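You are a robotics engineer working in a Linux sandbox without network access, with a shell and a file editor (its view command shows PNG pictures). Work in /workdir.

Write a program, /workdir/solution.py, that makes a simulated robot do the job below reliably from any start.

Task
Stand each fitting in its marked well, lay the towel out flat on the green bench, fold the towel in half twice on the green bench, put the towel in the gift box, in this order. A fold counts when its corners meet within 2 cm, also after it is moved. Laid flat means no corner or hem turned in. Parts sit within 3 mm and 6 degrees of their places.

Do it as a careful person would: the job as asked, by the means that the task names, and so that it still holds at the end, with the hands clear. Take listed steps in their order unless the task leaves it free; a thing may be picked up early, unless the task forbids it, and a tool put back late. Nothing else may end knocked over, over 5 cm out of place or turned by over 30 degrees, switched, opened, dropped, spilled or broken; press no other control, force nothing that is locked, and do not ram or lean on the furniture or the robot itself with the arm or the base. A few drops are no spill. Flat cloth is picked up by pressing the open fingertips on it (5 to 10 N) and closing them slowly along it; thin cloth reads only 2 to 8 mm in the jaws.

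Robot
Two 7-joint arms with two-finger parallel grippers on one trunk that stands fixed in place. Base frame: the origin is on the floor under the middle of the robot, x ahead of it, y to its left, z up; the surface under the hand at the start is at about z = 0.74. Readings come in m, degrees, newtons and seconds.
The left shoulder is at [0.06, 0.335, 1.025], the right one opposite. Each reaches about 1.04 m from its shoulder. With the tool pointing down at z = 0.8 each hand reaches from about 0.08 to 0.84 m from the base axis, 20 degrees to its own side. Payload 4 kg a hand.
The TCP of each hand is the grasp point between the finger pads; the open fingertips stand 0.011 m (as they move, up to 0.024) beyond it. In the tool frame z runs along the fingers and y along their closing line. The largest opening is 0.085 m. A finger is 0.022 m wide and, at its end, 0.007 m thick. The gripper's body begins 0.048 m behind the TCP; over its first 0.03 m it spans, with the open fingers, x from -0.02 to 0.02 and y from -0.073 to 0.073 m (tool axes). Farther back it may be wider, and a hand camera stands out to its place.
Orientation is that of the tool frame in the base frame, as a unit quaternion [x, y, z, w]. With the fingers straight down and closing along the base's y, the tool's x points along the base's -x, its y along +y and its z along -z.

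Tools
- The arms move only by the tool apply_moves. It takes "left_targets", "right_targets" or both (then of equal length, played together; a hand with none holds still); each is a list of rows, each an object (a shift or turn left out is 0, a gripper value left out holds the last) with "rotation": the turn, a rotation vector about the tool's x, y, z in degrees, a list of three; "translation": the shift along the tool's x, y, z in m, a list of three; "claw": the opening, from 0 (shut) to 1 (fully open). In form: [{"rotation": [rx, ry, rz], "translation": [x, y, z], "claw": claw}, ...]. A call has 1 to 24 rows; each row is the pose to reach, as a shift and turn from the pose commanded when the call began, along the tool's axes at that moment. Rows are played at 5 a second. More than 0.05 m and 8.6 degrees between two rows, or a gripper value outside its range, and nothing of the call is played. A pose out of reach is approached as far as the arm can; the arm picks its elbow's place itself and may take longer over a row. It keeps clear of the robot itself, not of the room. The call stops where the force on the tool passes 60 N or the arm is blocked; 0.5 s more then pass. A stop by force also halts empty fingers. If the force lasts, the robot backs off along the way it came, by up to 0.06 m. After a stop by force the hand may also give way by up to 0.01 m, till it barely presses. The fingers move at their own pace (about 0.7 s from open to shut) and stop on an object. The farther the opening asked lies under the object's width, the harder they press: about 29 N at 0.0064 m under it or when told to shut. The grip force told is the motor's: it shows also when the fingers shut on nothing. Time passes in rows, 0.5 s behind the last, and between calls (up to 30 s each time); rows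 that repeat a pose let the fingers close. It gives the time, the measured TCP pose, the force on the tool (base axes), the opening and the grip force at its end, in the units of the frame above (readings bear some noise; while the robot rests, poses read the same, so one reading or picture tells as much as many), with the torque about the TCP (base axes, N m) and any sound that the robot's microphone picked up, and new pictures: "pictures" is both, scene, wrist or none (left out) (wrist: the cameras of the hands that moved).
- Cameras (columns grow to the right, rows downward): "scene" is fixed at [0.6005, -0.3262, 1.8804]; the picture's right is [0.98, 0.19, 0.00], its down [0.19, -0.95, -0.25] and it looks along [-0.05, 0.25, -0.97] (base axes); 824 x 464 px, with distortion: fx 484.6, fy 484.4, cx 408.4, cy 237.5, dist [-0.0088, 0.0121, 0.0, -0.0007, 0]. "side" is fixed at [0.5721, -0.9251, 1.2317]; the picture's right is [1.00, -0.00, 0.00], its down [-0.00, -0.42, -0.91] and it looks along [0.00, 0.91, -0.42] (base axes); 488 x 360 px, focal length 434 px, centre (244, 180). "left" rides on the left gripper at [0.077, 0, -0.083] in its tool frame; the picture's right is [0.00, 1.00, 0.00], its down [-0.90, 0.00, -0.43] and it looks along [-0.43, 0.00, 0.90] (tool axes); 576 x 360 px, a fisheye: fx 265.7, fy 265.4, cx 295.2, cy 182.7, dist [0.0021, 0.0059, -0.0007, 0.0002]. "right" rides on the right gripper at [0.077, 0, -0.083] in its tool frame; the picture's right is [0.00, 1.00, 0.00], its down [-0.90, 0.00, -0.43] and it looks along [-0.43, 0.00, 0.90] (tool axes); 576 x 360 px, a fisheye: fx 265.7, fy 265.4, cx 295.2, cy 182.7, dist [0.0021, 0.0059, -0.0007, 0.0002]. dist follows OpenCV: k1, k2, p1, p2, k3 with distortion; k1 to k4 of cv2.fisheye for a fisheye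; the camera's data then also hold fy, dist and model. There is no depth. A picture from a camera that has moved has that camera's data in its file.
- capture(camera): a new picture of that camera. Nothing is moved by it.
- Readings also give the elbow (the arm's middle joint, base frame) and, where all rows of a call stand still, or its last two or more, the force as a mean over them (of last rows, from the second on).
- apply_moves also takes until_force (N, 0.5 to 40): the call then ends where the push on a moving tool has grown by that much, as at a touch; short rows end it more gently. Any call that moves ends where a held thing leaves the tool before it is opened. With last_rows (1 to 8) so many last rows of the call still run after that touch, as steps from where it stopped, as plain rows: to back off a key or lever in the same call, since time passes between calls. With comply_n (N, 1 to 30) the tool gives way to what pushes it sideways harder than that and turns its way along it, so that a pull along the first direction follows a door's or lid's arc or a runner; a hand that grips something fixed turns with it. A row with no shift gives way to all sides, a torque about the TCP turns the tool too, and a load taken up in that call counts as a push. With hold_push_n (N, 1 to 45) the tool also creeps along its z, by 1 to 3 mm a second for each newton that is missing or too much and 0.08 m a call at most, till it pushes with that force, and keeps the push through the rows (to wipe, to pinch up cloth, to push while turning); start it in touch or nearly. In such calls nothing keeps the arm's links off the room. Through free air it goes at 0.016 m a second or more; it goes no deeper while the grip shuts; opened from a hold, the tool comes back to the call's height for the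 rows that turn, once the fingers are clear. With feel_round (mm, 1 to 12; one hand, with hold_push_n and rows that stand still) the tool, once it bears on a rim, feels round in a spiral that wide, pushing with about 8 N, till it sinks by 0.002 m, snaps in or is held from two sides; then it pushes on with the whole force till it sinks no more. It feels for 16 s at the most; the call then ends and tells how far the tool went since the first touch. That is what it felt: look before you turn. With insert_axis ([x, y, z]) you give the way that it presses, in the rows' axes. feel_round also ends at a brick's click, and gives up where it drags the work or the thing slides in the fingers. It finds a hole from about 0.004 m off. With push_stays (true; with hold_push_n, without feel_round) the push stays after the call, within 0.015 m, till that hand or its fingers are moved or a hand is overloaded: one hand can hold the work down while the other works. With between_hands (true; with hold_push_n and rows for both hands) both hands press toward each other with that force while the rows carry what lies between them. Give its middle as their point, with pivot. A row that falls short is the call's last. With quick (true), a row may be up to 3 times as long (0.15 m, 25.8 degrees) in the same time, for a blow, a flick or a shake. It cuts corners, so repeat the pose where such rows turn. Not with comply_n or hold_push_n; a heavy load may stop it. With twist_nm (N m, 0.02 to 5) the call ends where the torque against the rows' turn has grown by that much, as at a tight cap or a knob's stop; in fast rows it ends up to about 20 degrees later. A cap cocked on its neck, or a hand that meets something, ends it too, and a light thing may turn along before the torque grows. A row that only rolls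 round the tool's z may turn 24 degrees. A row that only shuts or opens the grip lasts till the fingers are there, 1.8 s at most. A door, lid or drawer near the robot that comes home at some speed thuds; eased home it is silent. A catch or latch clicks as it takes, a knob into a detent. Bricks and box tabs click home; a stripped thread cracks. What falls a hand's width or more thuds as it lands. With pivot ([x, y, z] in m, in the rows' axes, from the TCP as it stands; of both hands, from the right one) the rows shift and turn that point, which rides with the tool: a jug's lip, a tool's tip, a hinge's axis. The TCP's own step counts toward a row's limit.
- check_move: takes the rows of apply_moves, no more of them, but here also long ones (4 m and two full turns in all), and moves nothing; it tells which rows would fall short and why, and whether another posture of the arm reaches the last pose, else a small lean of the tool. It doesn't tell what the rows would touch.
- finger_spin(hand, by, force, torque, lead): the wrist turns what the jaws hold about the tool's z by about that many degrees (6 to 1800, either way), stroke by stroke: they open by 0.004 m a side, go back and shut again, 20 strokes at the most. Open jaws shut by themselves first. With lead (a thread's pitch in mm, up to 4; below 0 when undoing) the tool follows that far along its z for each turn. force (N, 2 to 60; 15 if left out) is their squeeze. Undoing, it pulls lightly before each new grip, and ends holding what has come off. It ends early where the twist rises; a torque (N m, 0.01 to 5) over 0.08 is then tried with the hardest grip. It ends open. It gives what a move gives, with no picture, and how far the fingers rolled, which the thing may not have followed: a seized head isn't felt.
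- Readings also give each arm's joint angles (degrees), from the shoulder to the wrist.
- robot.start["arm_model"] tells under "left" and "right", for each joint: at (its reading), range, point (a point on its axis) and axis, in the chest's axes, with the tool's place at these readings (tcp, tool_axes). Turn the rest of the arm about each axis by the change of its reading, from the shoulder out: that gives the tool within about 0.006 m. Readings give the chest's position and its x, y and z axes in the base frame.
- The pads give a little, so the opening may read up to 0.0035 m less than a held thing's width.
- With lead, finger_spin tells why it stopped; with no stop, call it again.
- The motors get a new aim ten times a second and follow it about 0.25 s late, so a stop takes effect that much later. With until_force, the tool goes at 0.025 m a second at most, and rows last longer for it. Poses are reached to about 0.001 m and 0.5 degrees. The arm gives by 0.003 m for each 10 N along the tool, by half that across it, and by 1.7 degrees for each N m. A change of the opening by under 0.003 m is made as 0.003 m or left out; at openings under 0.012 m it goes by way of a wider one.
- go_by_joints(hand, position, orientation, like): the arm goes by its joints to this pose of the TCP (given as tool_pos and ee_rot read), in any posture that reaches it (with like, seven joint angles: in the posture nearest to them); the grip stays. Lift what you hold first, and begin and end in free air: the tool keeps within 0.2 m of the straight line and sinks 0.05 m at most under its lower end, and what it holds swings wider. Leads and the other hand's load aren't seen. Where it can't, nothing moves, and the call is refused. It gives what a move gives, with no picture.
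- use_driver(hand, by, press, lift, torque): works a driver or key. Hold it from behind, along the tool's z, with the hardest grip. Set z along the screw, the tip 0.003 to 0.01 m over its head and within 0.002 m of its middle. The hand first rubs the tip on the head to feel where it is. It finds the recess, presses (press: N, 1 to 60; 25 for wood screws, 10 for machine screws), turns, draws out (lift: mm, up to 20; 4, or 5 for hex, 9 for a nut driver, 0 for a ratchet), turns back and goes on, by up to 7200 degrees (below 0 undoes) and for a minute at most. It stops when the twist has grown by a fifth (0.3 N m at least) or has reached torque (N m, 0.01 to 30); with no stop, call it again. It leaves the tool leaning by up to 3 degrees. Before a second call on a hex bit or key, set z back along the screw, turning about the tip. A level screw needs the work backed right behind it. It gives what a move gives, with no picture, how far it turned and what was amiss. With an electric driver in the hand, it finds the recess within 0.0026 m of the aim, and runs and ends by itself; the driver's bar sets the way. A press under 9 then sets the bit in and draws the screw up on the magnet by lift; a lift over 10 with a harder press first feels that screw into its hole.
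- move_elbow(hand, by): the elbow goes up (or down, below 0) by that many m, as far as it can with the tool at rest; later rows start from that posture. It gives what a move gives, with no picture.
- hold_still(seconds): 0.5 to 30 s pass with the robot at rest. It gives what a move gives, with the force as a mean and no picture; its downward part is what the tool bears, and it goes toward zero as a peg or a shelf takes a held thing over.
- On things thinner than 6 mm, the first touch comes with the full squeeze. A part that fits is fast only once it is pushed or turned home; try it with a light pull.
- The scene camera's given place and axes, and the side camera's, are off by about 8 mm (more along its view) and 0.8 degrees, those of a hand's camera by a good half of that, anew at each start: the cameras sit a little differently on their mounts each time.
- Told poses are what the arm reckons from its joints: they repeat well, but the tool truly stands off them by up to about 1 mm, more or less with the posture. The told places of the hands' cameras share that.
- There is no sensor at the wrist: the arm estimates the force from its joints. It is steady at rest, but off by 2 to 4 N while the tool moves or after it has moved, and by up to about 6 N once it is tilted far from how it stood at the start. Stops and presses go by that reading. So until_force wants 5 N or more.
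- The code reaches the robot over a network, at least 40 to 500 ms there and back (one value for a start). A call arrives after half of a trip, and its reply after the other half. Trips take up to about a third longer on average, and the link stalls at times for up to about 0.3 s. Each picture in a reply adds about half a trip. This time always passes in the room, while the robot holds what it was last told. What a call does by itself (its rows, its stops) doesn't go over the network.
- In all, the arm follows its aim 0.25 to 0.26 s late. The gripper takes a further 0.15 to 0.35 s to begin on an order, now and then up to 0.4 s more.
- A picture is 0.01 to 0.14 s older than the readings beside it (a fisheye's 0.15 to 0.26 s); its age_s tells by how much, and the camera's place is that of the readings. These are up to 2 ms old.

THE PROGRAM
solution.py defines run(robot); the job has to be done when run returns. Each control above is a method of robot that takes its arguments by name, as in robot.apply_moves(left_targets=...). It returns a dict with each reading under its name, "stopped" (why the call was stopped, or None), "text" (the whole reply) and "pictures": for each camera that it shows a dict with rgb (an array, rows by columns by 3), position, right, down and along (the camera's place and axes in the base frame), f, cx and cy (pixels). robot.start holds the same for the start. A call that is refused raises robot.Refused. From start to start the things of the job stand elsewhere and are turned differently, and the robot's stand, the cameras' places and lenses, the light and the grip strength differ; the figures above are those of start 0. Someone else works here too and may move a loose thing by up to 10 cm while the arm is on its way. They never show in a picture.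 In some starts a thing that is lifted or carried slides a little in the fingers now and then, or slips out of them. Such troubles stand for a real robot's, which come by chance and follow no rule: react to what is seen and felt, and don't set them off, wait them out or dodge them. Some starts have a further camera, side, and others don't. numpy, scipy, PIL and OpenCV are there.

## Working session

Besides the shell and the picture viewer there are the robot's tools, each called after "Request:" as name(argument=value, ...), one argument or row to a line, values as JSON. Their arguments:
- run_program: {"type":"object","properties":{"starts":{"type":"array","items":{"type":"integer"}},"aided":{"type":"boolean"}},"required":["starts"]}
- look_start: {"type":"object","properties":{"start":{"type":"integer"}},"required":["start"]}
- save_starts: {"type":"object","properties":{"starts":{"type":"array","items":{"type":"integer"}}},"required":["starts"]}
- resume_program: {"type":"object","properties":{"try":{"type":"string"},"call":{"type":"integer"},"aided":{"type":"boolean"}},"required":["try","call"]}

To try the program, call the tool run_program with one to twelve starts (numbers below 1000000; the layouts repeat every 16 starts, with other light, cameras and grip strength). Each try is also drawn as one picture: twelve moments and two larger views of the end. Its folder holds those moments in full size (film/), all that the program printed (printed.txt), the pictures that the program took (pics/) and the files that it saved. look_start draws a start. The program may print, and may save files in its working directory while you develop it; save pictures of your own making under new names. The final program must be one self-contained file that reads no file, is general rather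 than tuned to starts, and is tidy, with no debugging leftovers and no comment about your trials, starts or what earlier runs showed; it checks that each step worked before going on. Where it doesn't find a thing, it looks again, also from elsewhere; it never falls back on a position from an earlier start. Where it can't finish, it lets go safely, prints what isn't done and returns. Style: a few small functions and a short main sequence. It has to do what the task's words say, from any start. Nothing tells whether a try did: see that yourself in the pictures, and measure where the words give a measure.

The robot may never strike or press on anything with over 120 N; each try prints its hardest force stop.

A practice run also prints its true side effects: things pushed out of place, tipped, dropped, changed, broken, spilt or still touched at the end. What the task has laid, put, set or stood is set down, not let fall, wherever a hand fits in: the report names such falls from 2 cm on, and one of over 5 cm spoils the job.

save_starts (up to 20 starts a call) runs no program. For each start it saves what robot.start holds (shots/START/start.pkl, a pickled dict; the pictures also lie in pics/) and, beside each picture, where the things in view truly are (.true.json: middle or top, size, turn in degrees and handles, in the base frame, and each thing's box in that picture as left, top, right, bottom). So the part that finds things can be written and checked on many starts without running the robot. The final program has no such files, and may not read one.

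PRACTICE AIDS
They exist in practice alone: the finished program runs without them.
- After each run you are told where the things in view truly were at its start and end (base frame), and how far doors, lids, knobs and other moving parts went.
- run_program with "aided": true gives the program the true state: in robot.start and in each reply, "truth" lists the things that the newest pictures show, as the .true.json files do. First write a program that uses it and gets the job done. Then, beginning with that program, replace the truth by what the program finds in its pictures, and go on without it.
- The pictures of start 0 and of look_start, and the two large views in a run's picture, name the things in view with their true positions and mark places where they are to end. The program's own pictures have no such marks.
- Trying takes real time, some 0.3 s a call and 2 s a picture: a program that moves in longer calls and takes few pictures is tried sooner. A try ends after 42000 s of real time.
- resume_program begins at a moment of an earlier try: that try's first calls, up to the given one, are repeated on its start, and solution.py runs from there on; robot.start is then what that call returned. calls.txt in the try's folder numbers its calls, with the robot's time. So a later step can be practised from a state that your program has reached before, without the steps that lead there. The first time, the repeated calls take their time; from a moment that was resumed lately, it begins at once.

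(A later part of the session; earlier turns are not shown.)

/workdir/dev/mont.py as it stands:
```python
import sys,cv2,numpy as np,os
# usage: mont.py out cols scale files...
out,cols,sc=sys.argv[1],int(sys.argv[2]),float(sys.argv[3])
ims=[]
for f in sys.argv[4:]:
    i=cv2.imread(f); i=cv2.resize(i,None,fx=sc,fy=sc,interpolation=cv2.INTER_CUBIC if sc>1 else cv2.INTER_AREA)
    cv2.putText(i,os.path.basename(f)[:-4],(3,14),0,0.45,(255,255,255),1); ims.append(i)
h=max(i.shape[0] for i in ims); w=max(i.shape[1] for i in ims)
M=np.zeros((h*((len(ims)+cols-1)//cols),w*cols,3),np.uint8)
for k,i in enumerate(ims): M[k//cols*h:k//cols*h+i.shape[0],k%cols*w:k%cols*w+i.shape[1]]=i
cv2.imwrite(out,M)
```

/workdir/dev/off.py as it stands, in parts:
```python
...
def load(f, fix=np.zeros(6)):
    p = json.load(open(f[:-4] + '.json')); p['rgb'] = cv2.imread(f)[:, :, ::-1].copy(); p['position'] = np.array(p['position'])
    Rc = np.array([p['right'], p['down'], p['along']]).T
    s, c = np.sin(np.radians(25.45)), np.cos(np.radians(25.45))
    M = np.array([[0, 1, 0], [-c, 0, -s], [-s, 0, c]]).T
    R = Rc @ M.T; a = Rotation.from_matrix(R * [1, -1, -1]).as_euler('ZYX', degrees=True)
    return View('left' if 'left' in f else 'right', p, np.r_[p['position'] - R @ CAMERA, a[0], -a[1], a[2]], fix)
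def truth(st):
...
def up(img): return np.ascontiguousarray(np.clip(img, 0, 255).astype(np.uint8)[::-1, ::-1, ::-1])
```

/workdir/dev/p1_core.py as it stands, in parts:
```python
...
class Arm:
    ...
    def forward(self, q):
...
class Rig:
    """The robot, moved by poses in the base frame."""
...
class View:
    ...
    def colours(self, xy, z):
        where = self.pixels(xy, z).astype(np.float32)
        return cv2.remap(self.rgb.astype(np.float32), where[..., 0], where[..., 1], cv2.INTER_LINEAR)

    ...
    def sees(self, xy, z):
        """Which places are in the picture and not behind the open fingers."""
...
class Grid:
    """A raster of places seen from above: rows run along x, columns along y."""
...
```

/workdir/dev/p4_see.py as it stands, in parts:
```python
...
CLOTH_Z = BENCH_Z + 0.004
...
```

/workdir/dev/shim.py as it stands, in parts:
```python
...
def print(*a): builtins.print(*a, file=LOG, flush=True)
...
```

```bash
cd /workdir; cat > dev/lg.sh <<'E'
#!/bin/bash
# usage: lg.sh dir [from-pattern]
awk -v p="${2:-STATE fit}" 'f{print} index($0,p){f=1}' $1/log.txt | grep -v 'travel<\|set_posture\|look<\|snap' | sed 's/array//g; s/np.float64//g; s/(right hand)//; s/(left hand)//; s/ 0\./ ./g; s/-0\./-./g' | cut -c1-${3:-170}
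E
chmod +x dev/lg.sh; head -1 runs/006_start0/log.txt; dev/lg.sh runs/006_start0 "STATE fit" 200; grep -n '!' runs/006_start11/log.txt | grep -v 'changed by' | cut -c1-220
```

```text
OUTLINE area .176 [([0.392, .263], 118, 0), ([0.605, .193], 30, 0), ([0.53, .306], 136, 0), ([0.469, .37], 87, 0), ([0.389, .318], 107, 0)]
TIP left [0.6051 .193 ] [-.9794  .202 ] 0 [   .5699    .2003    .763  -101.6527    .        .    ]
115 238s(6) pinch<tip_pinch L .5695 .2005 .7991 h-101 t-0 r0 w45.2 F0,-1,1  
      T [[.466 .373 .743] [.498 .294 .743] [.615 .196 .75] [.473 .363 .763]] .2 .8
116 240s(12) pinch<tip_pinch L .5710 .1997 .7840 h-102 t-0 r0 w45.2 F1,-0,4 !6 : the force on the tool changed by as much as w 
      T [[.466 .374 .744] [.499 .295 .743] [.619 .192 .748] [.474 .362 .765]] .21 .796
117 248s(79) pinch<tip_pinch L .5702 .2003 .7831 h-101 t-0 r0 w4.8 F-1,0,7  
      T [[.473 .372 .746] [.501 .295 .742] [.609 .173 .781] [.481 .358 .768]] .21 .797
118 249s(11) lift<pinch L .5704 .1998 .7882 h-101 t0 r0 w4.0 F0,-0,0  
      T [[.473 .372 .746] [.501 .295 .742] [.609 .172 .785] [.481 .358 .768]] .21 .797
119 255s(40) carry<trail L .4803 -.0060 1.2998 h-39 t30 r-0 w2.4 F-1,1,-1  
      T [[.521 -.051 .837] [.538 -.022 .907] [.524 -.048 1.299] [.525 .077 1.105]] .1 1.299
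      T [[.478 -.092 .841] [.537 -.042 .906] [.518 -.053 1.3] [.515 .069 1.098]] .11 1.3
      T [[.491 -.051 .836] [.546 -.033 .908] [.514 -.054 1.3] [.515 .081 1.105]] .11 1.3
122 262s(42) carry<trail L .4516 .4460 .8038 h-39 t11 r16 w2.4 F-0,-1,0  
      T [[.453 .058 .743] [.609 .184 .751] [.521 .451 .786] [.468 .372 .743]] .46 .79
      T [[.453 .058 .743] [.609 .184 .751] [.522 .448 .787] [.468 .371 .743]] .46 .79
      T [[.453 .058 .743] [.609 .184 .751] [.522 .449 .787] [.468 .371 .743]] .46 .79
OUTLINE area .431 [([0.455, .061], 77, 0), ([0.496, .065], 116, 0), ([0.612, .185], 89, 1), ([0.527, .491], 79, 1), ([0.445, .472], 151, 0), ([0.391, .407], 116, 0)]
TIP right [0.4551 .0606] [0.6048 .7964] 0 [  .4769   .0893   .763  -37.2159   .       .    ]
130 276s(9) pinch<tip_pinch R .4772 .0893 .7981 h-37 t0 r0 w45.2 F1,0,0  
131 278s(15) pinch<tip_pinch R .4779 .0904 .7685 h-37 t-0 r0 w43.2 F-1,0,2 !10 : the force on the tool changed by as much as 
      T [[.454 .059 .743] [.609 .184 .751] [.522 .449 .787] [.468 .371 .743]] .46 .79
132 288s(76) pinch<tip_pinch R .4781 .0921 .7705 h-37 t-0 r0 w6.8 F2,1,7  
      T [[.451 .058 .743] [.605 .18 .749] [.522 .449 .787] [.468 .371 .743]] .47 .79
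133 289s(9) lift<pinch R .4762 .0896 .7731 h-37 t-0 r0 w5.2 F0,2,1  
      T [[.448 .052 .743] [.603 .179 .748] [.522 .449 .787] [.468 .371 .743]] .47 .79
SPAN .35976962541286456
lay left .0321290667490821
lay right .05693156658067891
134 294s(36) carry<lay L .6912 .3990 1.0719 h-10 t9 r3 w2.4 F-0,-1,-0 R .6892 .0381 1.0714 h30 t20 r0 w2.4 F-0,-1,-1  
      T [[.722 -.004 1.036] [.762 .115 .799] [.715 .433 1.02] [.67 .304 .883]] .28 1.062
      T [[.715 -.003 1.035] [.734 .114 .794] [.717 .433 1.02] [.675 .305 .883]] .23 1.062
      T [[.714 -.003 1.035] [.758 .115 .798] [.715 .433 1.02] [.669 .304 .883]] .27 1.062
137 298s(27) carry<lay L .3554 .4005 .8083 h-10 t0 r0 w2.4 F2,-1,1 R .3540 .0404 .8089 h30 t-0 r-0 w2.0 F-0,-1,0  
      T [[.389 -.01 .781] [.617 .119 .748] [.408 .436 .793] [.469 .301 .743]] .71 .795
      T [[.388 -.01 .78] [.617 .119 .748] [.408 .437 .792] [.469 .301 .743]] .71 .795
STATE W 139
140 300s(7) lift<flatten L .3560 .4003 .7823 h-10 t0 r0 w2.4 F1,-1,2  
      T [[.388 -.01 .78] [.617 .119 .748] [.4 .441 .765] [.469 .301 .743]] .72 .795
141 302s(8) release<flatten L .3556 .4005 .7826 h-10 t-0 r-0 w40.4 F0,-1,1  
      T [[.388 -.01 .78] [.617 .119 .748] [.403 .451 .743] [.469 .301 .743]] .74 .795
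142 304s(7) lift<release L .3551 .4004 .8729 h-10 t0 r-0 w40.4 F-0,-0,0  
      T [[.388 -.01 .78] [.617 .119 .748] [.406 .452 .743] [.469 .301 .743]] .74 .795
OUTLINE area .673 [([0.62, .117], 89, 1), ([0.408, .449], 99, 1), ([0.333, .404], 112, 0)]
dist [(0.276), (0.412), (0.364)]
CORNER left [0.6196 .1172] [-.8711 -.4912] [-.5001  .866 ] [  .582    .1143   .763  -60.5814   .       .    ]
149 317s(8) pinch<corner_pinch L .5820 .1142 .7985 h-61 t-0 r0 w46.0 F0,-0,0  
150 319s(12) pinch<corner_pinch L .5826 .1139 .7653 h-61 t-0 r0 w46.4 F0,0,3 !9 : the force on the tool changed by as much as w 
      T [[.388 -.01 .78] [.618 .119 .743] [.406 .452 .743] [.469 .301 .743]] .74 .795
151 323s(20) pinch<corner_pinch L .5677 .1050 .7671 h-60 t0 r0 w6.4 F2,1,8  
      T [[.387 -.008 .774] [.591 .102 .743] [.412 .451 .743] [.47 .296 .743]] .71 .795
152 324s(8) lift<pinch L .5647 .1041 .7708 h-60 t-0 r0 w6.0 F1,-0,0  
      T [[.386 -.008 .776] [.588 .102 .743] [.413 .451 .743] [.47 .296 .743]] .71 .795
SPAN .22002859424072094
lay left .07407906259507208
lay right .07208302744252099
153 329s(39) carry<lay L .2751 .3321 1.0925 h13 t0 r-0 w6.0 F0,-2,-0 R .2745 .1116 1.0930 h30 t-0 r0 w2.0 F1,-0,-1  
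      T [[.302 .119 1.017] [.289 .345 1.052] [.25 .335 .714] [.305 .075 .76]] .13 1.084
      T [[.303 .119 1.018] [.289 .345 1.051] [.223 .332 .715] [.321 .091 .761]] .16 1.084
      T [[.306 .119 1.018] [.289 .345 1.051] [.241 .336 .715] [.31 .082 .76]] .15 1.084
156 335s(37) carry<lay L .6339 .3323 .7736 h13 t-0 r0 w6.0 F-0,1,0 R .6332 .1066 .7760 h30 t10 r1 w2.4 F-0,0,-1  
      T [[.706 .123 .747] [.645 .354 .743] [.264 .265 .743] [.361 .007 .746]] .95 .765
      T [[.706 .123 .746] [.645 .354 .743] [.264 .265 .743] [.361 .007 .746]] .95 .766
STATE laid 158
159 338s(15) unpinch<flatten L .6348 .3320 .7678 h13 t-0 r0 w6.0 F-1,0,2 !4 : the force on the tool changed by as much as w 
      T [[.706 .123 .746] [.646 .355 .743] [.264 .265 .743] [.361 .007 .746]] .95 .765
160 341s(21) unpinch<flatten L .6348 .3504 .7645 h13 t-0 r-0 w46.4 F-0,-2,5  
      T [[.705 .122 .746] [.643 .386 .743] [.264 .265 .743] [.361 .007 .746]] .98 .765
161 342s(8) lift<unpinch L .6347 .3520 .8233 h13 t-0 r-0 w46.0 F1,-0,-0  
      T [[.706 .122 .746] [.642 .386 .745] [.264 .265 .743] [.361 .007 .746]] .98 .765
162 344s(12) unpinch<flatten R .6335 .1078 .7710 h30 t10 r1 w2.4 F0,1,1 !5 : the force on the tool changed by as much as  
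      T [[.706 .122 .745] [.642 .386 .745] [.264 .265 .743] [.361 .007 .746]] .98 .761
163 347s(20) unpinch<flatten R .6344 .1073 .7656 h30 t10 r2 w46.4 F0,-2,4  
      T [[.703 .121 .745] [.642 .386 .745] [.264 .265 .743] [.362 .007 .746]] .97 .757
164 348s(8) lift<unpinch R .6332 .1083 .8228 h30 t10 r1 w46.4 F-0,-1,-1  
      T [[.717 .127 .747] [.642 .386 .745] [.264 .265 .743] [.362 .007 .746]] .99 .752
OUTLINE area .893 [([0.362, .006], 88, 1), ([0.719, .128], 94, 1), ([0.643, .386], 93, 1)]
STATE flat1 171
LOST
174 362s(4) release L .3153 .2427 1.0527 h-21 t25 r0 w40.4 F1,0,-0 R .4426 -.3599 1.0508 h-0 t20 r0 w40.0 F-1,-0,0  
175 364s(4) lift<release L .3148 .2421 1.1429 h-21 t25 r0 w40.4 F0,1,-1 R .4424 -.3602 1.1412 h-0 t20 r0 w40.0 F-1,-0,-1  
148:120 236s(5) travel<park L 0.4521 0.3910 0.9735 h-13 t17 r3 w82.9 F2,0,1 !7 (left hand): the force on the tool passed its limit at 116 
```

```bash
cd /workdir; python3 dev/mont.py /tmp/m.png 4 0.55 $(ls runs/006_start0/v/*scene.png); python3 - <<'E'
import re
for st in (0,4,6,9,10,11):
    L=open(f'/workdir/runs/006_start{st}/log.txt').read()
    r=re.findall(r'^\d+ (\d+)s\((\d+)\)',L,re.M); print(st,r[-1][0],sum(int(b) for a,b in r))
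E
```

```text
0 364 1345
4 382 1935
6 0 2883
9 334 1573
10 340 1832
11 0 2555
```

View /tmp/m.png

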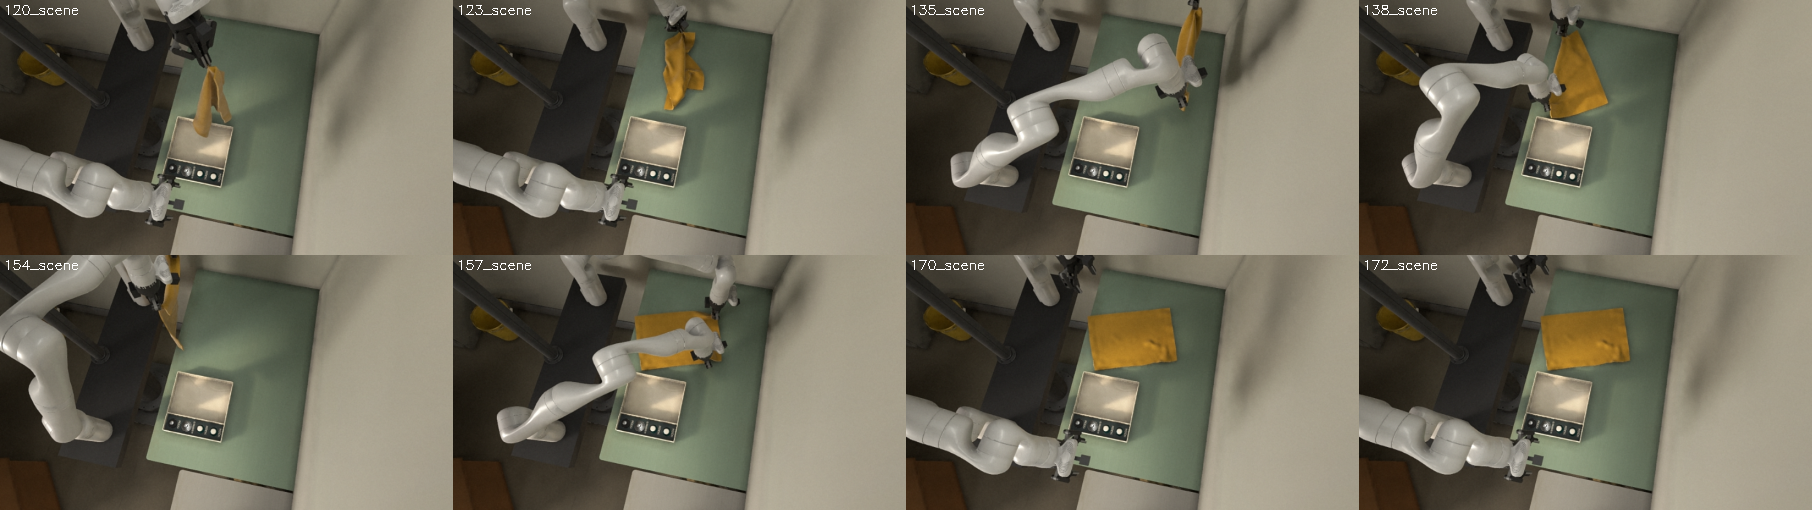

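```bash
cd /workdir; sed -n '138,152p' runs/006_start11/log.txt | cut -c1-200; grep '^bench' runs/006_start11/log.txt | cut -c1-100; python3 - <<'E'
import pickle,numpy as np
exec(open('/workdir/dev/off.py').read())
L=dict(pickle.load(open('runs/006_start11/log.pkl','rb')))
class R: pass
r=R(); r.start=pickle.load(open(f'/workdir/shots/11/start.pkl','rb')); rig=Rig(r)
for n in (117,118,119,120,121,122):
    print(n,L[n]['left_joint angles'],L[n]['left_elbow'],L[n]['right_tool_pos'],L[n]['right_elbow'],L[n]['stopped'])
    print(rig.arms['left'].forward(np.radians(L[n]['left_joint angles']))[2][3:].round(3).tolist())
print(np.degrees(rig.arms['left'].limits).round().tolist())
E
```

```text
113 220s(7) pinch<tip_pinch R 0.3650 0.3103 0.8939 h73 t12 r0 w80.5 F1,0,-0  
114 228s(70) pinch<tip_pinch R 0.3660 0.3146 0.8729 h73 t12 r0 w0.0 F0,-1,0  
115 229s(7) lift<pinch R 0.3660 0.3146 0.8728 h73 t12 r0 w0.0 F0,-1,0  
LOST
116 0s(3) snap  PIC
117 0s(4) snap  PIC
118 231s(15) release L 0.4527 0.4442 0.8021 h-39 t12 r16 w40.3 F2,1,-0 R 0.3660 0.3146 0.8729 h73 t12 r0 w39.9 F0,-1,0  
      T [[.496 .425 .805] [.481 .403 .749] [.337 .365 .745] [.453 .436 .818]] 0.23 0.818
119 234s(14) lift<release L 0.4525 0.4437 0.8921 h-39 t12 r16 w40.3 F1,-1,-0 R 0.3654 0.3150 0.9399 h73 t12 r0 w39.9 F-1,1,-0  
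      T [[.523 .457 .788] [.477 .381 .746] [.337 .365 .744] [.453 .437 .798]] 0.25 0.798
120 236s(5) travel<park L 0.4521 0.3910 0.9735 h-13 t17 r3 w82.9 F2,0,1 !7 (left hand): the force on the tool passed its limit at 116 
      T [[.523 .458 .788] [.477 .381 .746] [.337 .365 .744] [.453 .437 .798]] 0.25 0.798
121 238s(2) travel<park R 0.3729 0.3045 0.9523 h70 t18 r-0 w85.1 F1,1,-2  
122 246s(14) set_posture<travel R 0.3956 0.0827 0.9854 h47 t19 r-0 w85.1 F-0,-0,-1  
123 248s(4) set_posture<travel R 0.4189 -0.1392 1.0188 h23 t19 r-0 w85.1 F-1,0,-1  
bench [ 0.226 -0.404  0.842  0.544] box [ 0.3951 -0.1446 -0.0451] fix {'left': array([-0.0002, -0.00Traceback (most recent call last):
  File "<stdin>", line 7, in <module>
KeyError: 'left_joint angles'
```

```bash
cd /workdir; for s in 4 6 9 10 11; do echo "=== $s"; dev/lg.sh runs/006_start$s "STATE fit" 140 | awk '/^      T/{t=$0; next} /^(OUTLINE|TIP|CORNER|SPAN|LOST|STATE|dist)/{ if(t!="" && /^(OUTLINE|LOST)/){print t; t=""}; print; next} /lift<pinch|!/ && !/changed by/{print} /carry</{print $1,$3,$(NF>14?10:NF-1),$(NF-1)}' ; done
```

```text
=== 4
OUTLINE area .178 [([0.326, .175], 104, 1), ([0.384, .116], 136, 0), ([0.55, .209], 54, 0), ([0.387, .256], 159, 0), ([0.344, .245], 112, 0)
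TIP left [0.5499 .2086] [-.6418 -.7668] 0 [  .5267   .181    .763  -39.9292   .       .    ]
98 183s(10) lift<pinch L .5263 .1811 .7894 h-40 t0 r0 w0.0 F1,-1,1  
      T [[.346 .248 .754] [.448 .218 .743] [.558 .232 .743] [.381 .254 .756]] .21 .802
LOST
      T [[.345 .25 .755] [.448 .218 .743] [.551 .21 .743] [.38 .255 .762]] .22 .802
OUTLINE area .196 [([0.329, .173], 109, 0), ([0.368, .112], 102, 0), ([0.506, .108], 138, 0), ([0.543, .211], 65, 0), ([0.342, .247], 101, 0
TIP left [0.5428 .2108] [-.5844 -.8114] 1 [ .5265  .1881  .763  54.2371  .      .    ]
112 205s(9) pinch<tip_pinch L .5283 .1880 .7594 h54 t-0 r0 w57.9 F-1,-1,-0 !4 : the held thing left the tool; the commanded p 
113 206s(6) lift<pinch L .5287 .1877 .7671 h54 t0 r0 w60.9 F-1,1,-0  
114 carry<trail w60.9 w60.9
115 carry<trail w60.9 w60.9
118 carry<trail w60.9 w60.9
      T [[.345 .25 .755] [.448 .218 .743] [.551 .21 .743] [.38 .255 .762]] .22 .802
OUTLINE area .196 [([0.331, .176], 107, 0), ([0.368, .113], 95, 1), ([0.51, .116], 114, 0), ([0.544, .212], 80, 0), ([0.343, .248], 116, 0)]
TIP right [0.368 .113] [0.5501 .8351] 1 [ .3834  .1363  .763  56.6263  .      .    ]
129 238s(12) lift<pinch R .3828 .1368 .7805 h57 t0 r-0 w12.3 F0,0,1  
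SPAN .2713634205544191
130 carry<lay r1 w11.1
133 carry<lay r-1 w11.1
STATE W 135
      T [[.434 .022 .743] [.62 .055 .743] [.55 -.008 .752] [.404 .097 .743]] .3 .821
OUTLINE area .258 [([0.365, .007], 69, 0), ([0.403, -.018], 63, 0), ([0.412, -.027], 71, 0), ([0.546, -.014], 172, 0), ([0.616, .055], 86, 0
dist [(0.033), (0.074), (0.086), (0.198), (0.261), (0.035)]
LOST
      T [[.435 .021 .743] [.62 .055 .743] [.551 -.01 .749] [.4 .108 .743]] .33 .799
OUTLINE area .292 [([0.328, .041], 123, 0), ([0.547, -.014], 170, 0), ([0.616, .055], 87, 0), ([0.393, .119], 119, 0), ([0.343, .102], 127, 
TIP left [0.6159 .0552] [-.9952 -.0974] 0 [  .5801   .0517   .763  -84.4085   .       .    ]
157 288s(8) lift<pinch L .5795 .0509 .7734 h-84 t-0 r0 w6.9 F-1,0,1  
158 carry<trail w6.3 w6.3
161 carry<trail w6.3 w6.3
      T [[.463 .301 .743] [.476 .405 .761] [.57 .156 .744] [.411 .049 .742]] .45 .796
OUTLINE area .414 [([0.401, .02], 74, 0), ([0.568, .156], 91, 1), ([0.498, .424], 108, 0)]
TIP right [0.4011 .0199] [0.3015 .9535] 0 [  .412    .0542   .763  -17.5465   .       .    ]
172 320s(12) lift<pinch R .4121 .0549 .7794 h-17 t0 r0 w10.5 F2,2,1  
SPAN .343540519688566
173 carry<lay r2 w9.9
176 carry<lay r-2 w9.9
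STATE W 178
      T [[.494 .25 .743] [.376 .358 .743] [.503 .033 .744] [.357 -.005 .773]] .49 .804
OUTLINE area .441 [([0.501, .034], 90, 1), ([0.493, .25], 90, 1), ([0.375, .354], 100, 1), ([0.311, .346], 92, 1)]
dist [(0.15), (0.287), (0.357), (0.352)]
CORNER left [0.4932 .2501] [-.4307 -.9025] [-.9022  .4313] [  .4641   .2263   .763  -25.5138   .       .    ]
190 348s(18) lift<pinch L .4563 .2083 .7729 h-25 t0 r0 w3.9 F1,0,0  
SPAN .23348220594075522
191 carry<lay r2 w9.9
194 carry<lay r-0 w9.9
STATE laid 196
      T [[.653 .337 .743] [.417 .357 .771] [.74 .168 .743] [.645 .027 .743]] .54 .779
OUTLINE area .467 [([0.648, -.012], 75, 1), ([0.738, .169], 89, 1), ([0.652, .339], 86, 1), ([0.422, .362], 46, 0)]
STATE flat1 209
LOST
=== 6
OUTLINE area .182 [([0.44, .072], 140, 0), ([0.65, .03], 48, 0), ([0.497, .19], 79, 0), ([0.419, .127], 85, 0)]
TIP left [0.6498 .03  ] [-.9796  .2011] 1 [  .6224   .0356   .763  -11.6023   .       .    ]
97 186s(8) lift<pinch L .6223 .0356 .7665 h-11 t0 r0 w6.4 F0,0,-2  
98 carry<trail w6.4 w6.4
101 carry<trail w6.4 w6.4
      T [[.455 .113 .743] [.483 .154 .743] [.508 .374 .783] [.514 .314 .744]] .31 .823
OUTLINE area .285 [([0.395, .136], 98, 1), ([0.453, .115], 87, 1), ([0.498, .158], 88, 0), ([0.422, .455], 109, 0)]
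TIP right [0.4527 .1146] [-.3777  .9259] 1 [  .4422   .1406   .763  112.1885   .       .    ]
112 220s(11) lift<pinch R .4417 .1401 .7723 h112 t0 r0 w7.6 F0,1,1  
SPAN .26274245344184927
113 carry<lay r1 w7.1
116 carry<lay r-0 w7.1
STATE W 118
      T [[.359 .035 .811] [.577 .146 .743] [.399 .325 .763] [.458 .279 .745]] .46 .816
OUTLINE area .413 [([0.576, .147], 91, 1), ([0.35, .353], 134, 0)]
dist [(0.221), (0.312)]
CORNER left [0.5758 .1472] [-.7066 -.7076] [-.6946  .7194] [  .5406   .1346   .763  -44.9603   .       .    ]
130 252s(11) lift<pinch L .5260 .1204 .7711 h-45 t0 r0 w6.0 F-1,-1,-2  
SPAN .1648696432646247
131 carry<lay r-0 w7.1
134 carry<lay r0 w7.6
STATE laid 136
      T [[.664 .048 .743] [.682 .286 .743] [.304 .186 .742] [.505 .098 .743]] .68 .779
OUTLINE area .596 [([0.532, .045], 115, 0), ([0.666, .052], 82, 0), ([0.681, .284], 99, 1)]
STATE flat1 149
LOST
OUTLINE area .597 [([0.533, .046], 116, 0), ([0.664, .053], 86, 0), ([0.681, .286], 99, 1)]
TIP left [0.6811 .2859] [-.6453 -.7639] 0 [  .6579   .2584   .763  -40.1889   .       .    ]
164 318s(10) lift<pinch L .6582 .2579 .7697 h-40 t-0 r0 w6.4 F-1,-0,-1  
165 carry<trail w6.0 w6.0
166 carry<trail w6.0 w6.0
169 carry<trail w6.0 w6.0
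      T [[.54 .287 .743] [.501 .409 .768] [.429 .145 .743] [.525 .046 .744]] .52 .801
OUTLINE area .508 [([0.437, .066], 114, 0), ([0.524, .048], 90, 1), ([0.603, .3], 123, 0), ([0.502, .439], 70, 0)]
TIP right [0.5245 .0484] [-.5899  .8075] 0 [ .5033  .0775  .763  36.1486  .      .    ]
180 354s(25) lift<pinch R .5038 .0775 .7725 h36 t0 r0 w4.4 F-1,0,1  
SPAN .3215338764217724
181 carry<lay r2 w4.4
184 carry<lay r-0 w4.4
STATE W 186
      T [[.583 .244 .745] [.345 .38 .743] [.585 .112 .743] [.38 .001 .768]] .56 .797
OUTLINE area .508 [([0.333, .342], 139, 0), ([0.359, .01], 102, 0), ([0.406, -.004], 142, 0), ([0.583, .113], 89, 1), ([0.581, .245], 89, 1)
dist [(0.334), (0.023), (0.028), (0.226), (0.308), (0.369)]
CORNER left [0.5815 .2447] [-.5955 -.8033] [-.8181  .5751] [  .5481   .2266   .763  -36.549    .       .    ]
198 384s(10) lift<pinch L .5367 .2102 .7714 h-36 t0 r-0 w3.9 F-1,-1,-1  
SPAN .2525274692146066
199 carry<lay r0 w4.4
202 carry<lay r0 w4.4
STATE laid 204
      T [[.678 .346 .743] [.413 .371 .747] [.508 -.008 .748] [.676 .01 .743]] .75 .775
OUTLINE area .668 [([0.508, -.006], 90, 1), ([0.673, .015], 69, 0), ([0.686, .071], 133, 0), ([0.677, .342], 97, 1), ([0.414, .372], 92, 1)]
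STATE flat1 219
CORNER left [0.4143 .3718] [-.0902 -.9959] [ .9981 -.0619] [ .4272  .3369  .763  -5.1738  .      .    ]
224 432s(10) lift<pinch L .4250 .3163 .7719 h-5 t-0 r-0 w4.4 F0,-2,-2  
CORNER right [ .5083 -.0056] [-.439   .8985] [0.896  .4441] [ .5077  .032   .763  26.0421  .      .    ]
229 444s(14) lift<pinch R .4981 .0502 .7713 h26 t0 r0 w3.9 F1,-1,-1  
230 carry<lay r6 w3.9
233 carry<lay r0 w3.9
STATE laid2 235
      T [[.631 .376 .743] [.368 .367 .744] [.365 -.017 .745] [.628 -.02 .743]] .96 .753
OUTLINE area .863 [([0.365, -.014], 90, 1), ([0.627, -.017], 88, 1), ([0.63, .375], 90, 1), ([0.366, .366], 87, 1)]
STATE flat2 248
=== 9
OUTLINE area .170 [([0.388, .203], 114, 0), ([0.432, .128], 96, 1), ([0.587, .135], 129, 0), ([0.61, .206], 69, 0), ([0.46, .267], 153, 0), 
TIP left [0.6103 .2056] [-.7    -.7141] 0 [  .5851   .1799   .763  -44.4269   .       .    ]
98 198s(11) lift<pinch L .5860 .1797 .7882 h-44 t0 r0 w7.1 F-1,1,1  
99 carry<trail w6.7 w6.7
102 carry<trail w6.7 w6.7
      T [[.414 .088 .743] [.478 .212 .743] [.478 .464 .746] [.473 .423 .744]] .33 .801
OUTLINE area .285 [([0.414, .089], 85, 1), ([0.481, .226], 123, 0), ([0.47, .42], 169, 0), ([0.475, .475], 29, 0)]
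TIP right [0.4138 .0886] [0.3486 .9373] 0 [  .4263   .1224   .763  -20.4026   .       .    ]
113 232s(12) lift<pinch R .4267 .1221 .7706 h-20 t0 r-0 w0.0 F0,1,-0  
      T [[.415 .09 .744] [.481 .213 .743] [.478 .464 .746] [.474 .423 .744]] .33 .801
LOST
      T [[.416 .089 .744] [.481 .213 .743] [.457 .531 .752] [.473 .423 .745]] .36 .793
OUTLINE area .303 [([0.418, .09], 95, 1), ([0.484, .23], 91, 0), ([0.47, .421], 175, 0), ([0.473, .467], 160, 0), ([0.461, .528], 47, 0), ([
TIP left [0.4608 .5282] [-.2927 -.9562] 1 [   .4492    .4904    .7599 -107.0214  -30.        .    ]
129 267s(8) lift<pinch L .4483 .4872 .7705 h-107 t-30 r-0 w6.3 F-2,0,-3  
130 carry<trail w6.1 w6.1
131 carry<trail w6.1 w6.1
134 carry<trail w6.1 w6.1
      T [[.535 .105 .743] [.474 .198 .743] [.435 .462 .766] [.472 .342 .743]] .32 .828
OUTLINE area .318 [([0.446, .143], 100, 0), ([0.534, .104], 86, 1), ([0.573, .128], 104, 1), ([0.463, .521], 61, 0)]
TIP right [0.5345 .1044] [0.1406 .9901] 1 [ .5384  .1321  .763  81.9194  .      .    ]
145 305s(9) lift<pinch R .5380 .1312 .7669 h82 t-0 r-0 w8.0 F-0,0,-0  
SPAN .32752250740392025
146 carry<lay r3 w6.3
149 carry<lay r-0 w6.3
STATE W 151
      T [[.334 .045 .792] [.467 .185 .743] [.331 .414 .743] [.458 .302 .743]] .41 .813
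OUTLINE area .369 [([0.363, .029], 57, 0), ([0.462, .083], 132, 0), ([0.4, .411], 111, 0), ([0.338, .411], 49, 0)]
dist [(0.032), (0.108), (0.353), (0.351)]
LOST
=== 10
OUTLINE area .204 [([0.541, .269], 68, 0), ([0.454, .314], 69, 0), ([0.33, .307], 62, 0), ([0.32, .225], 106, 0)]
TIP left [0.3302 .3073] [ .7178 -.6963] 0 [ .356   .2822  .763  45.872   .      .    ]
98 187s(10) lift<pinch L .3559 .2819 .7839 h46 t-0 r-0 w9.7 F-2,-1,-1  
99 carry<trail w8.5 w8.5
100 carry<trail w8.5 w8.5
103 carry<trail w8.0 w8.0
      T [[.468 .514 .763] [.471 .439 .743] [.569 .283 .743] [.474 .484 .804]] .39 .804
OUTLINE area .359 [([0.45, .233], 93, 1), ([0.564, .285], 104, 1), ([0.546, .48], 115, 0), ([0.388, .529], 117, 0)]
TIP right [0.4498 .2331] [0.3718 .9283] 0 [  .4559   .2694   .7616 -21.8295  20.       .    ]
114 224s(10) lift<pinch R .4568 .2702 .7736 h-22 t20 r-0 w6.0 F-2,3,-0  
SPAN .2291205153807736
115 carry<lay r3 w4.4
118 carry<lay r0 w4.4
STATE W 120
      T [[.353 .42 .746] [.416 .325 .743] [.437 .152 .747] [.356 .396 .774]] .38 .799
OUTLINE area .326 [([0.43, .149], 46, 0), ([0.47, .33], 103, 1), ([0.358, .418], 99, 0)]
dist [(0.076), (0.21), (0.263)]
CORNER left [0.4704 .3303] [-.3875 -.9219] [-.8143  .5804] [  .4442   .3082   .763  -22.7998   .       .    ]
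132 256s(19) lift<pinch L .4367 .2899 .7745 h-23 t-0 r-0 w4.4 F-0,-2,2  
SPAN .1572256695371656
133 carry<lay r0 w4.4
136 carry<lay r0 w4.4
STATE laid 138
      T [[.449 .437 .743] [.616 .364 .743] [.691 .275 .747] [.415 .308 .753]] .6 .765
OUTLINE area .539 [([0.399, .183], 92, 1), ([0.659, .148], 93, 1), ([0.692, .269], 156, 0), ([0.66, .398], 103, 1), ([0.451, .436], 96, 1)]
STATE flat1 151
LOST
OUTLINE area .540 [([0.399, .183], 93, 1), ([0.659, .148], 94, 1), ([0.691, .271], 159, 0), ([0.66, .399], 104, 1), ([0.452, .436], 95, 1)]
TIP left [0.3989 .1828] [0.8078 .5894] 1 [ .4215  .1993  .763  36.115   .      .    ]
166 314s(8) lift<pinch L .4214 .1998 .7731 h36 t-0 r-0 w7.6 F-0,-2,0  
167 carry<trail w7.1 w7.1
170 carry<trail w7.1 w7.1
      T [[.469 .375 .743] [.549 .251 .743] [.549 .265 .753] [.508 .485 .743]] .36 .812
OUTLINE area .342 [([0.412, .307], 91, 1), ([0.592, .234], 97, 1)]
TIP right [0.5919 .2336] [-.4057  .914 ] 1 None
LOST
=== 11
OUTLINE area .199 [([0.318, .233], 117, 0), ([0.53, .158], 79, 1), ([0.494, .253], 115, 0), ([0.432, .308], 141, 0), ([0.392, .332], -167, 0
TIP left [0.3918 .3319] [-.3323 -.9432] 1 [ .3825  .3054  .763  70.5889  .      .    ]
98 193s(11) lift<pinch L .3832 .3056 .7800 h71 t0 r-0 w14.3 F1,1,-0  
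99 carry<trail w14.0 w14.0
100 carry<trail w14.0 w14.0
103 carry<trail w14.3 w14.3
      T [[.503 .432 .787] [.484 .413 .745] [.337 .365 .746] [.455 .435 .823]] .21 .824
OUTLINE area .165 [([0.366, .333], 97, 1), ([0.472, .41], 60, 0), ([0.502, .476], 70, 0)]
TIP right [0.3659 .3331] [0.2361 .9717] 1 [ .3716  .3564  .7627 76.3436 10.      .    ]
115 229s(7) lift<pinch R .3660 .3146 .8728 h73 t12 r0 w0.0 F0,-1,0  
      T [[.503 .432 .787] [.484 .413 .745] [.337 .365 .746] [.455 .435 .823]] .21 .824
LOST
      T [[.523 .458 .788] [.477 .381 .746] [.337 .365 .744] [.453 .437 .798]] .25 .798
OUTLINE area .186 [([0.333, .392], 91, 0), ([0.364, .331], 94, 1), ([0.474, .388], 43, 0), ([0.53, .484], 27, 0), ([0.486, .524], 113, 0)]
TIP left [0.5297 .4835] [-.983  -.1837] 0 [  .495    .473    .7627 -79.4164 -10.       .    ]
133 268s(6) lift<pinch L .4949 .4733 .7731 h-79 t-10 r-0 w2.4 F1,-1,-2  
134 carry<trail w2.4 w2.4
135 carry<trail w2.4 w2.4
138 carry<trail w2.4 w2.4
      T [[.461 .43 .817] [.435 .202 .761] [.417 .109 .744] [.479 .19 .743]] .37 .817
OUTLINE area .325 [([0.437, .066], 61, 0), ([0.506, .089], 90, 0)]
TIP right [0.4372 .0663] [0.2047 .9788] 0 [  .4446   .1015   .763  -11.8142   .       .    ]
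149 304s(12) lift<pinch R .4446 .1017 .7796 h-12 t0 r-0 w8.0 F-1,1,0  
SPAN .3439353724600245
150 carry<lay r5 w7.3
153 carry<lay r0 w7.3
STATE W 155
      T [[.353 .409 .743] [.531 .2 .743] [.39 .022 .762] [.527 .116 .748]] .54 .796
OUTLINE area .480 [([0.31, .041], 92, 1), ([0.392, .013], 103, 0), ([0.527, .116], 92, 1), ([0.531, .202], 92, 1), ([0.353, .411], 91, 1), (
dist [(0.045), (0.052), (0.185), (0.233), (0.362), (0.336)]
CORNER left [0.5307 .2018] [-.7421 -.6702] [-.6493  .7605] [  .4951   .1911   .763  -47.9147   .       .    ]
167 335s(17) lift<pinch L .4804 .1779 .7747 h-48 t0 r-0 w3.8 F1,2,-1  
SPAN .18034453389190266
168 carry<lay r0 w7.3
171 carry<lay r-0 w7.3
STATE laid 173
      T [[.427 .373 .743] [.653 .359 .743] [.658 .151 .743] [.423 .101 .743]] .67 .771
OUTLINE area .597 [([0.437, .055], 93, 1), ([0.653, .113], 93, 0), ([0.665, .16], 120, 0), ([0.653, .357], 93, 1), ([0.42, .388], 97, 1)]
STATE flat1 186
CORNER left [0.6528 .3571] [-.0743 -.9972] [-.9929  .1188] [ .6344  .3251  .763  -4.2617  .      .    ]
191 379s(7) lift<pinch L .6328 .3053 .7715 h-4 t-0 r-0 w3.8 F1,0,-1  
CORNER right [0.4367 .0552] [0.9317 .3632] [-.4059  .9139] [  .4619   .0822   .763  111.2947   .       .    ]
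196 393s(27) lift<pinch R .4804 .0900 .7739 h112 t-0 r0 w7.7 F-1,0,0  
197 carry<lay r0 w4.9
200 carry<lay r0 w4.9
STATE laid2 202
      T [[.396 .271 .743] [.639 .405 .743] [.495 .135 .743] [.593 .031 .761]] .58 .779
OUTLINE area .518 [([0.398, .271], 92, 1), ([0.644, .024], 126, 0), ([0.639, .404], 90, 1)]
STATE flat2 215
```

```bash
cd /workdir; ls runs/006_start*/v/*side.png | wc -l; python3 dev/mont.py /tmp/m.png 6 0.62 $(ls runs/006_start6/v/*side.png runs/006_start9/v/*side.png runs/006_start11/v/*side.png runs/006_start0/v/*side.png 2>/dev/null| head -30)
cat > dev/tops.py <<'E'
exec(open('/workdir/dev/off.py').read())
# usage: tops.py out cols rundir...   top-down pictures of every scan
out,cols=sys.argv[1],int(sys.argv[2]); ims=[]
for d in sys.argv[3:]:
    L=open(d+'/log.txt').read().splitlines(); last=[]
    st=int(d.rstrip('/').split('start')[-1].split('_')[0]); T=truth(st); tb=T['green bench_top'][0]
    g=Grid((tb[0]-.33,tb[1]-.16),(tb[0]+.24,tb[1]+.47),.0021)
    for l in L:
        if 'PIC' in l and 'look' in l: last.append(int(l.split()[0]))
        if l.startswith('OUTLINE'):
            V=[load(glob.glob(d+'/v/%03d_*t.png'%n)[0]) for n in last[-2:]]
            im=V[0].colours(g.xy,CLOTH_Z); s=V[1].sees(g.xy,CLOTH_Z)&~V[0].sees(g.xy,CLOTH_Z); im[s]=V[1].colours(g.xy,CLOTH_Z)[s]
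            im=up(im*1.15); cv2.putText(im,'%d:%d'%(st,last[-1]),(3,14),0,.5,(255,255,255),1); ims.append(im)
h,w=np.min([i.shape[:2] for i in ims],0); M=np.zeros((h*((len(ims)+cols-1)//cols),w*cols,3),np.uint8)
for k,i in enumerate(ims): M[k//cols*h:k//cols*h+h,k%cols*w:k%cols*w+w]=i[:h,:w]
cv2.imwrite(out,M)
E
python3 dev/tops.py /tmp/t.png 6 runs/006_start{0,6,9,10,11}
```

```text
72
```

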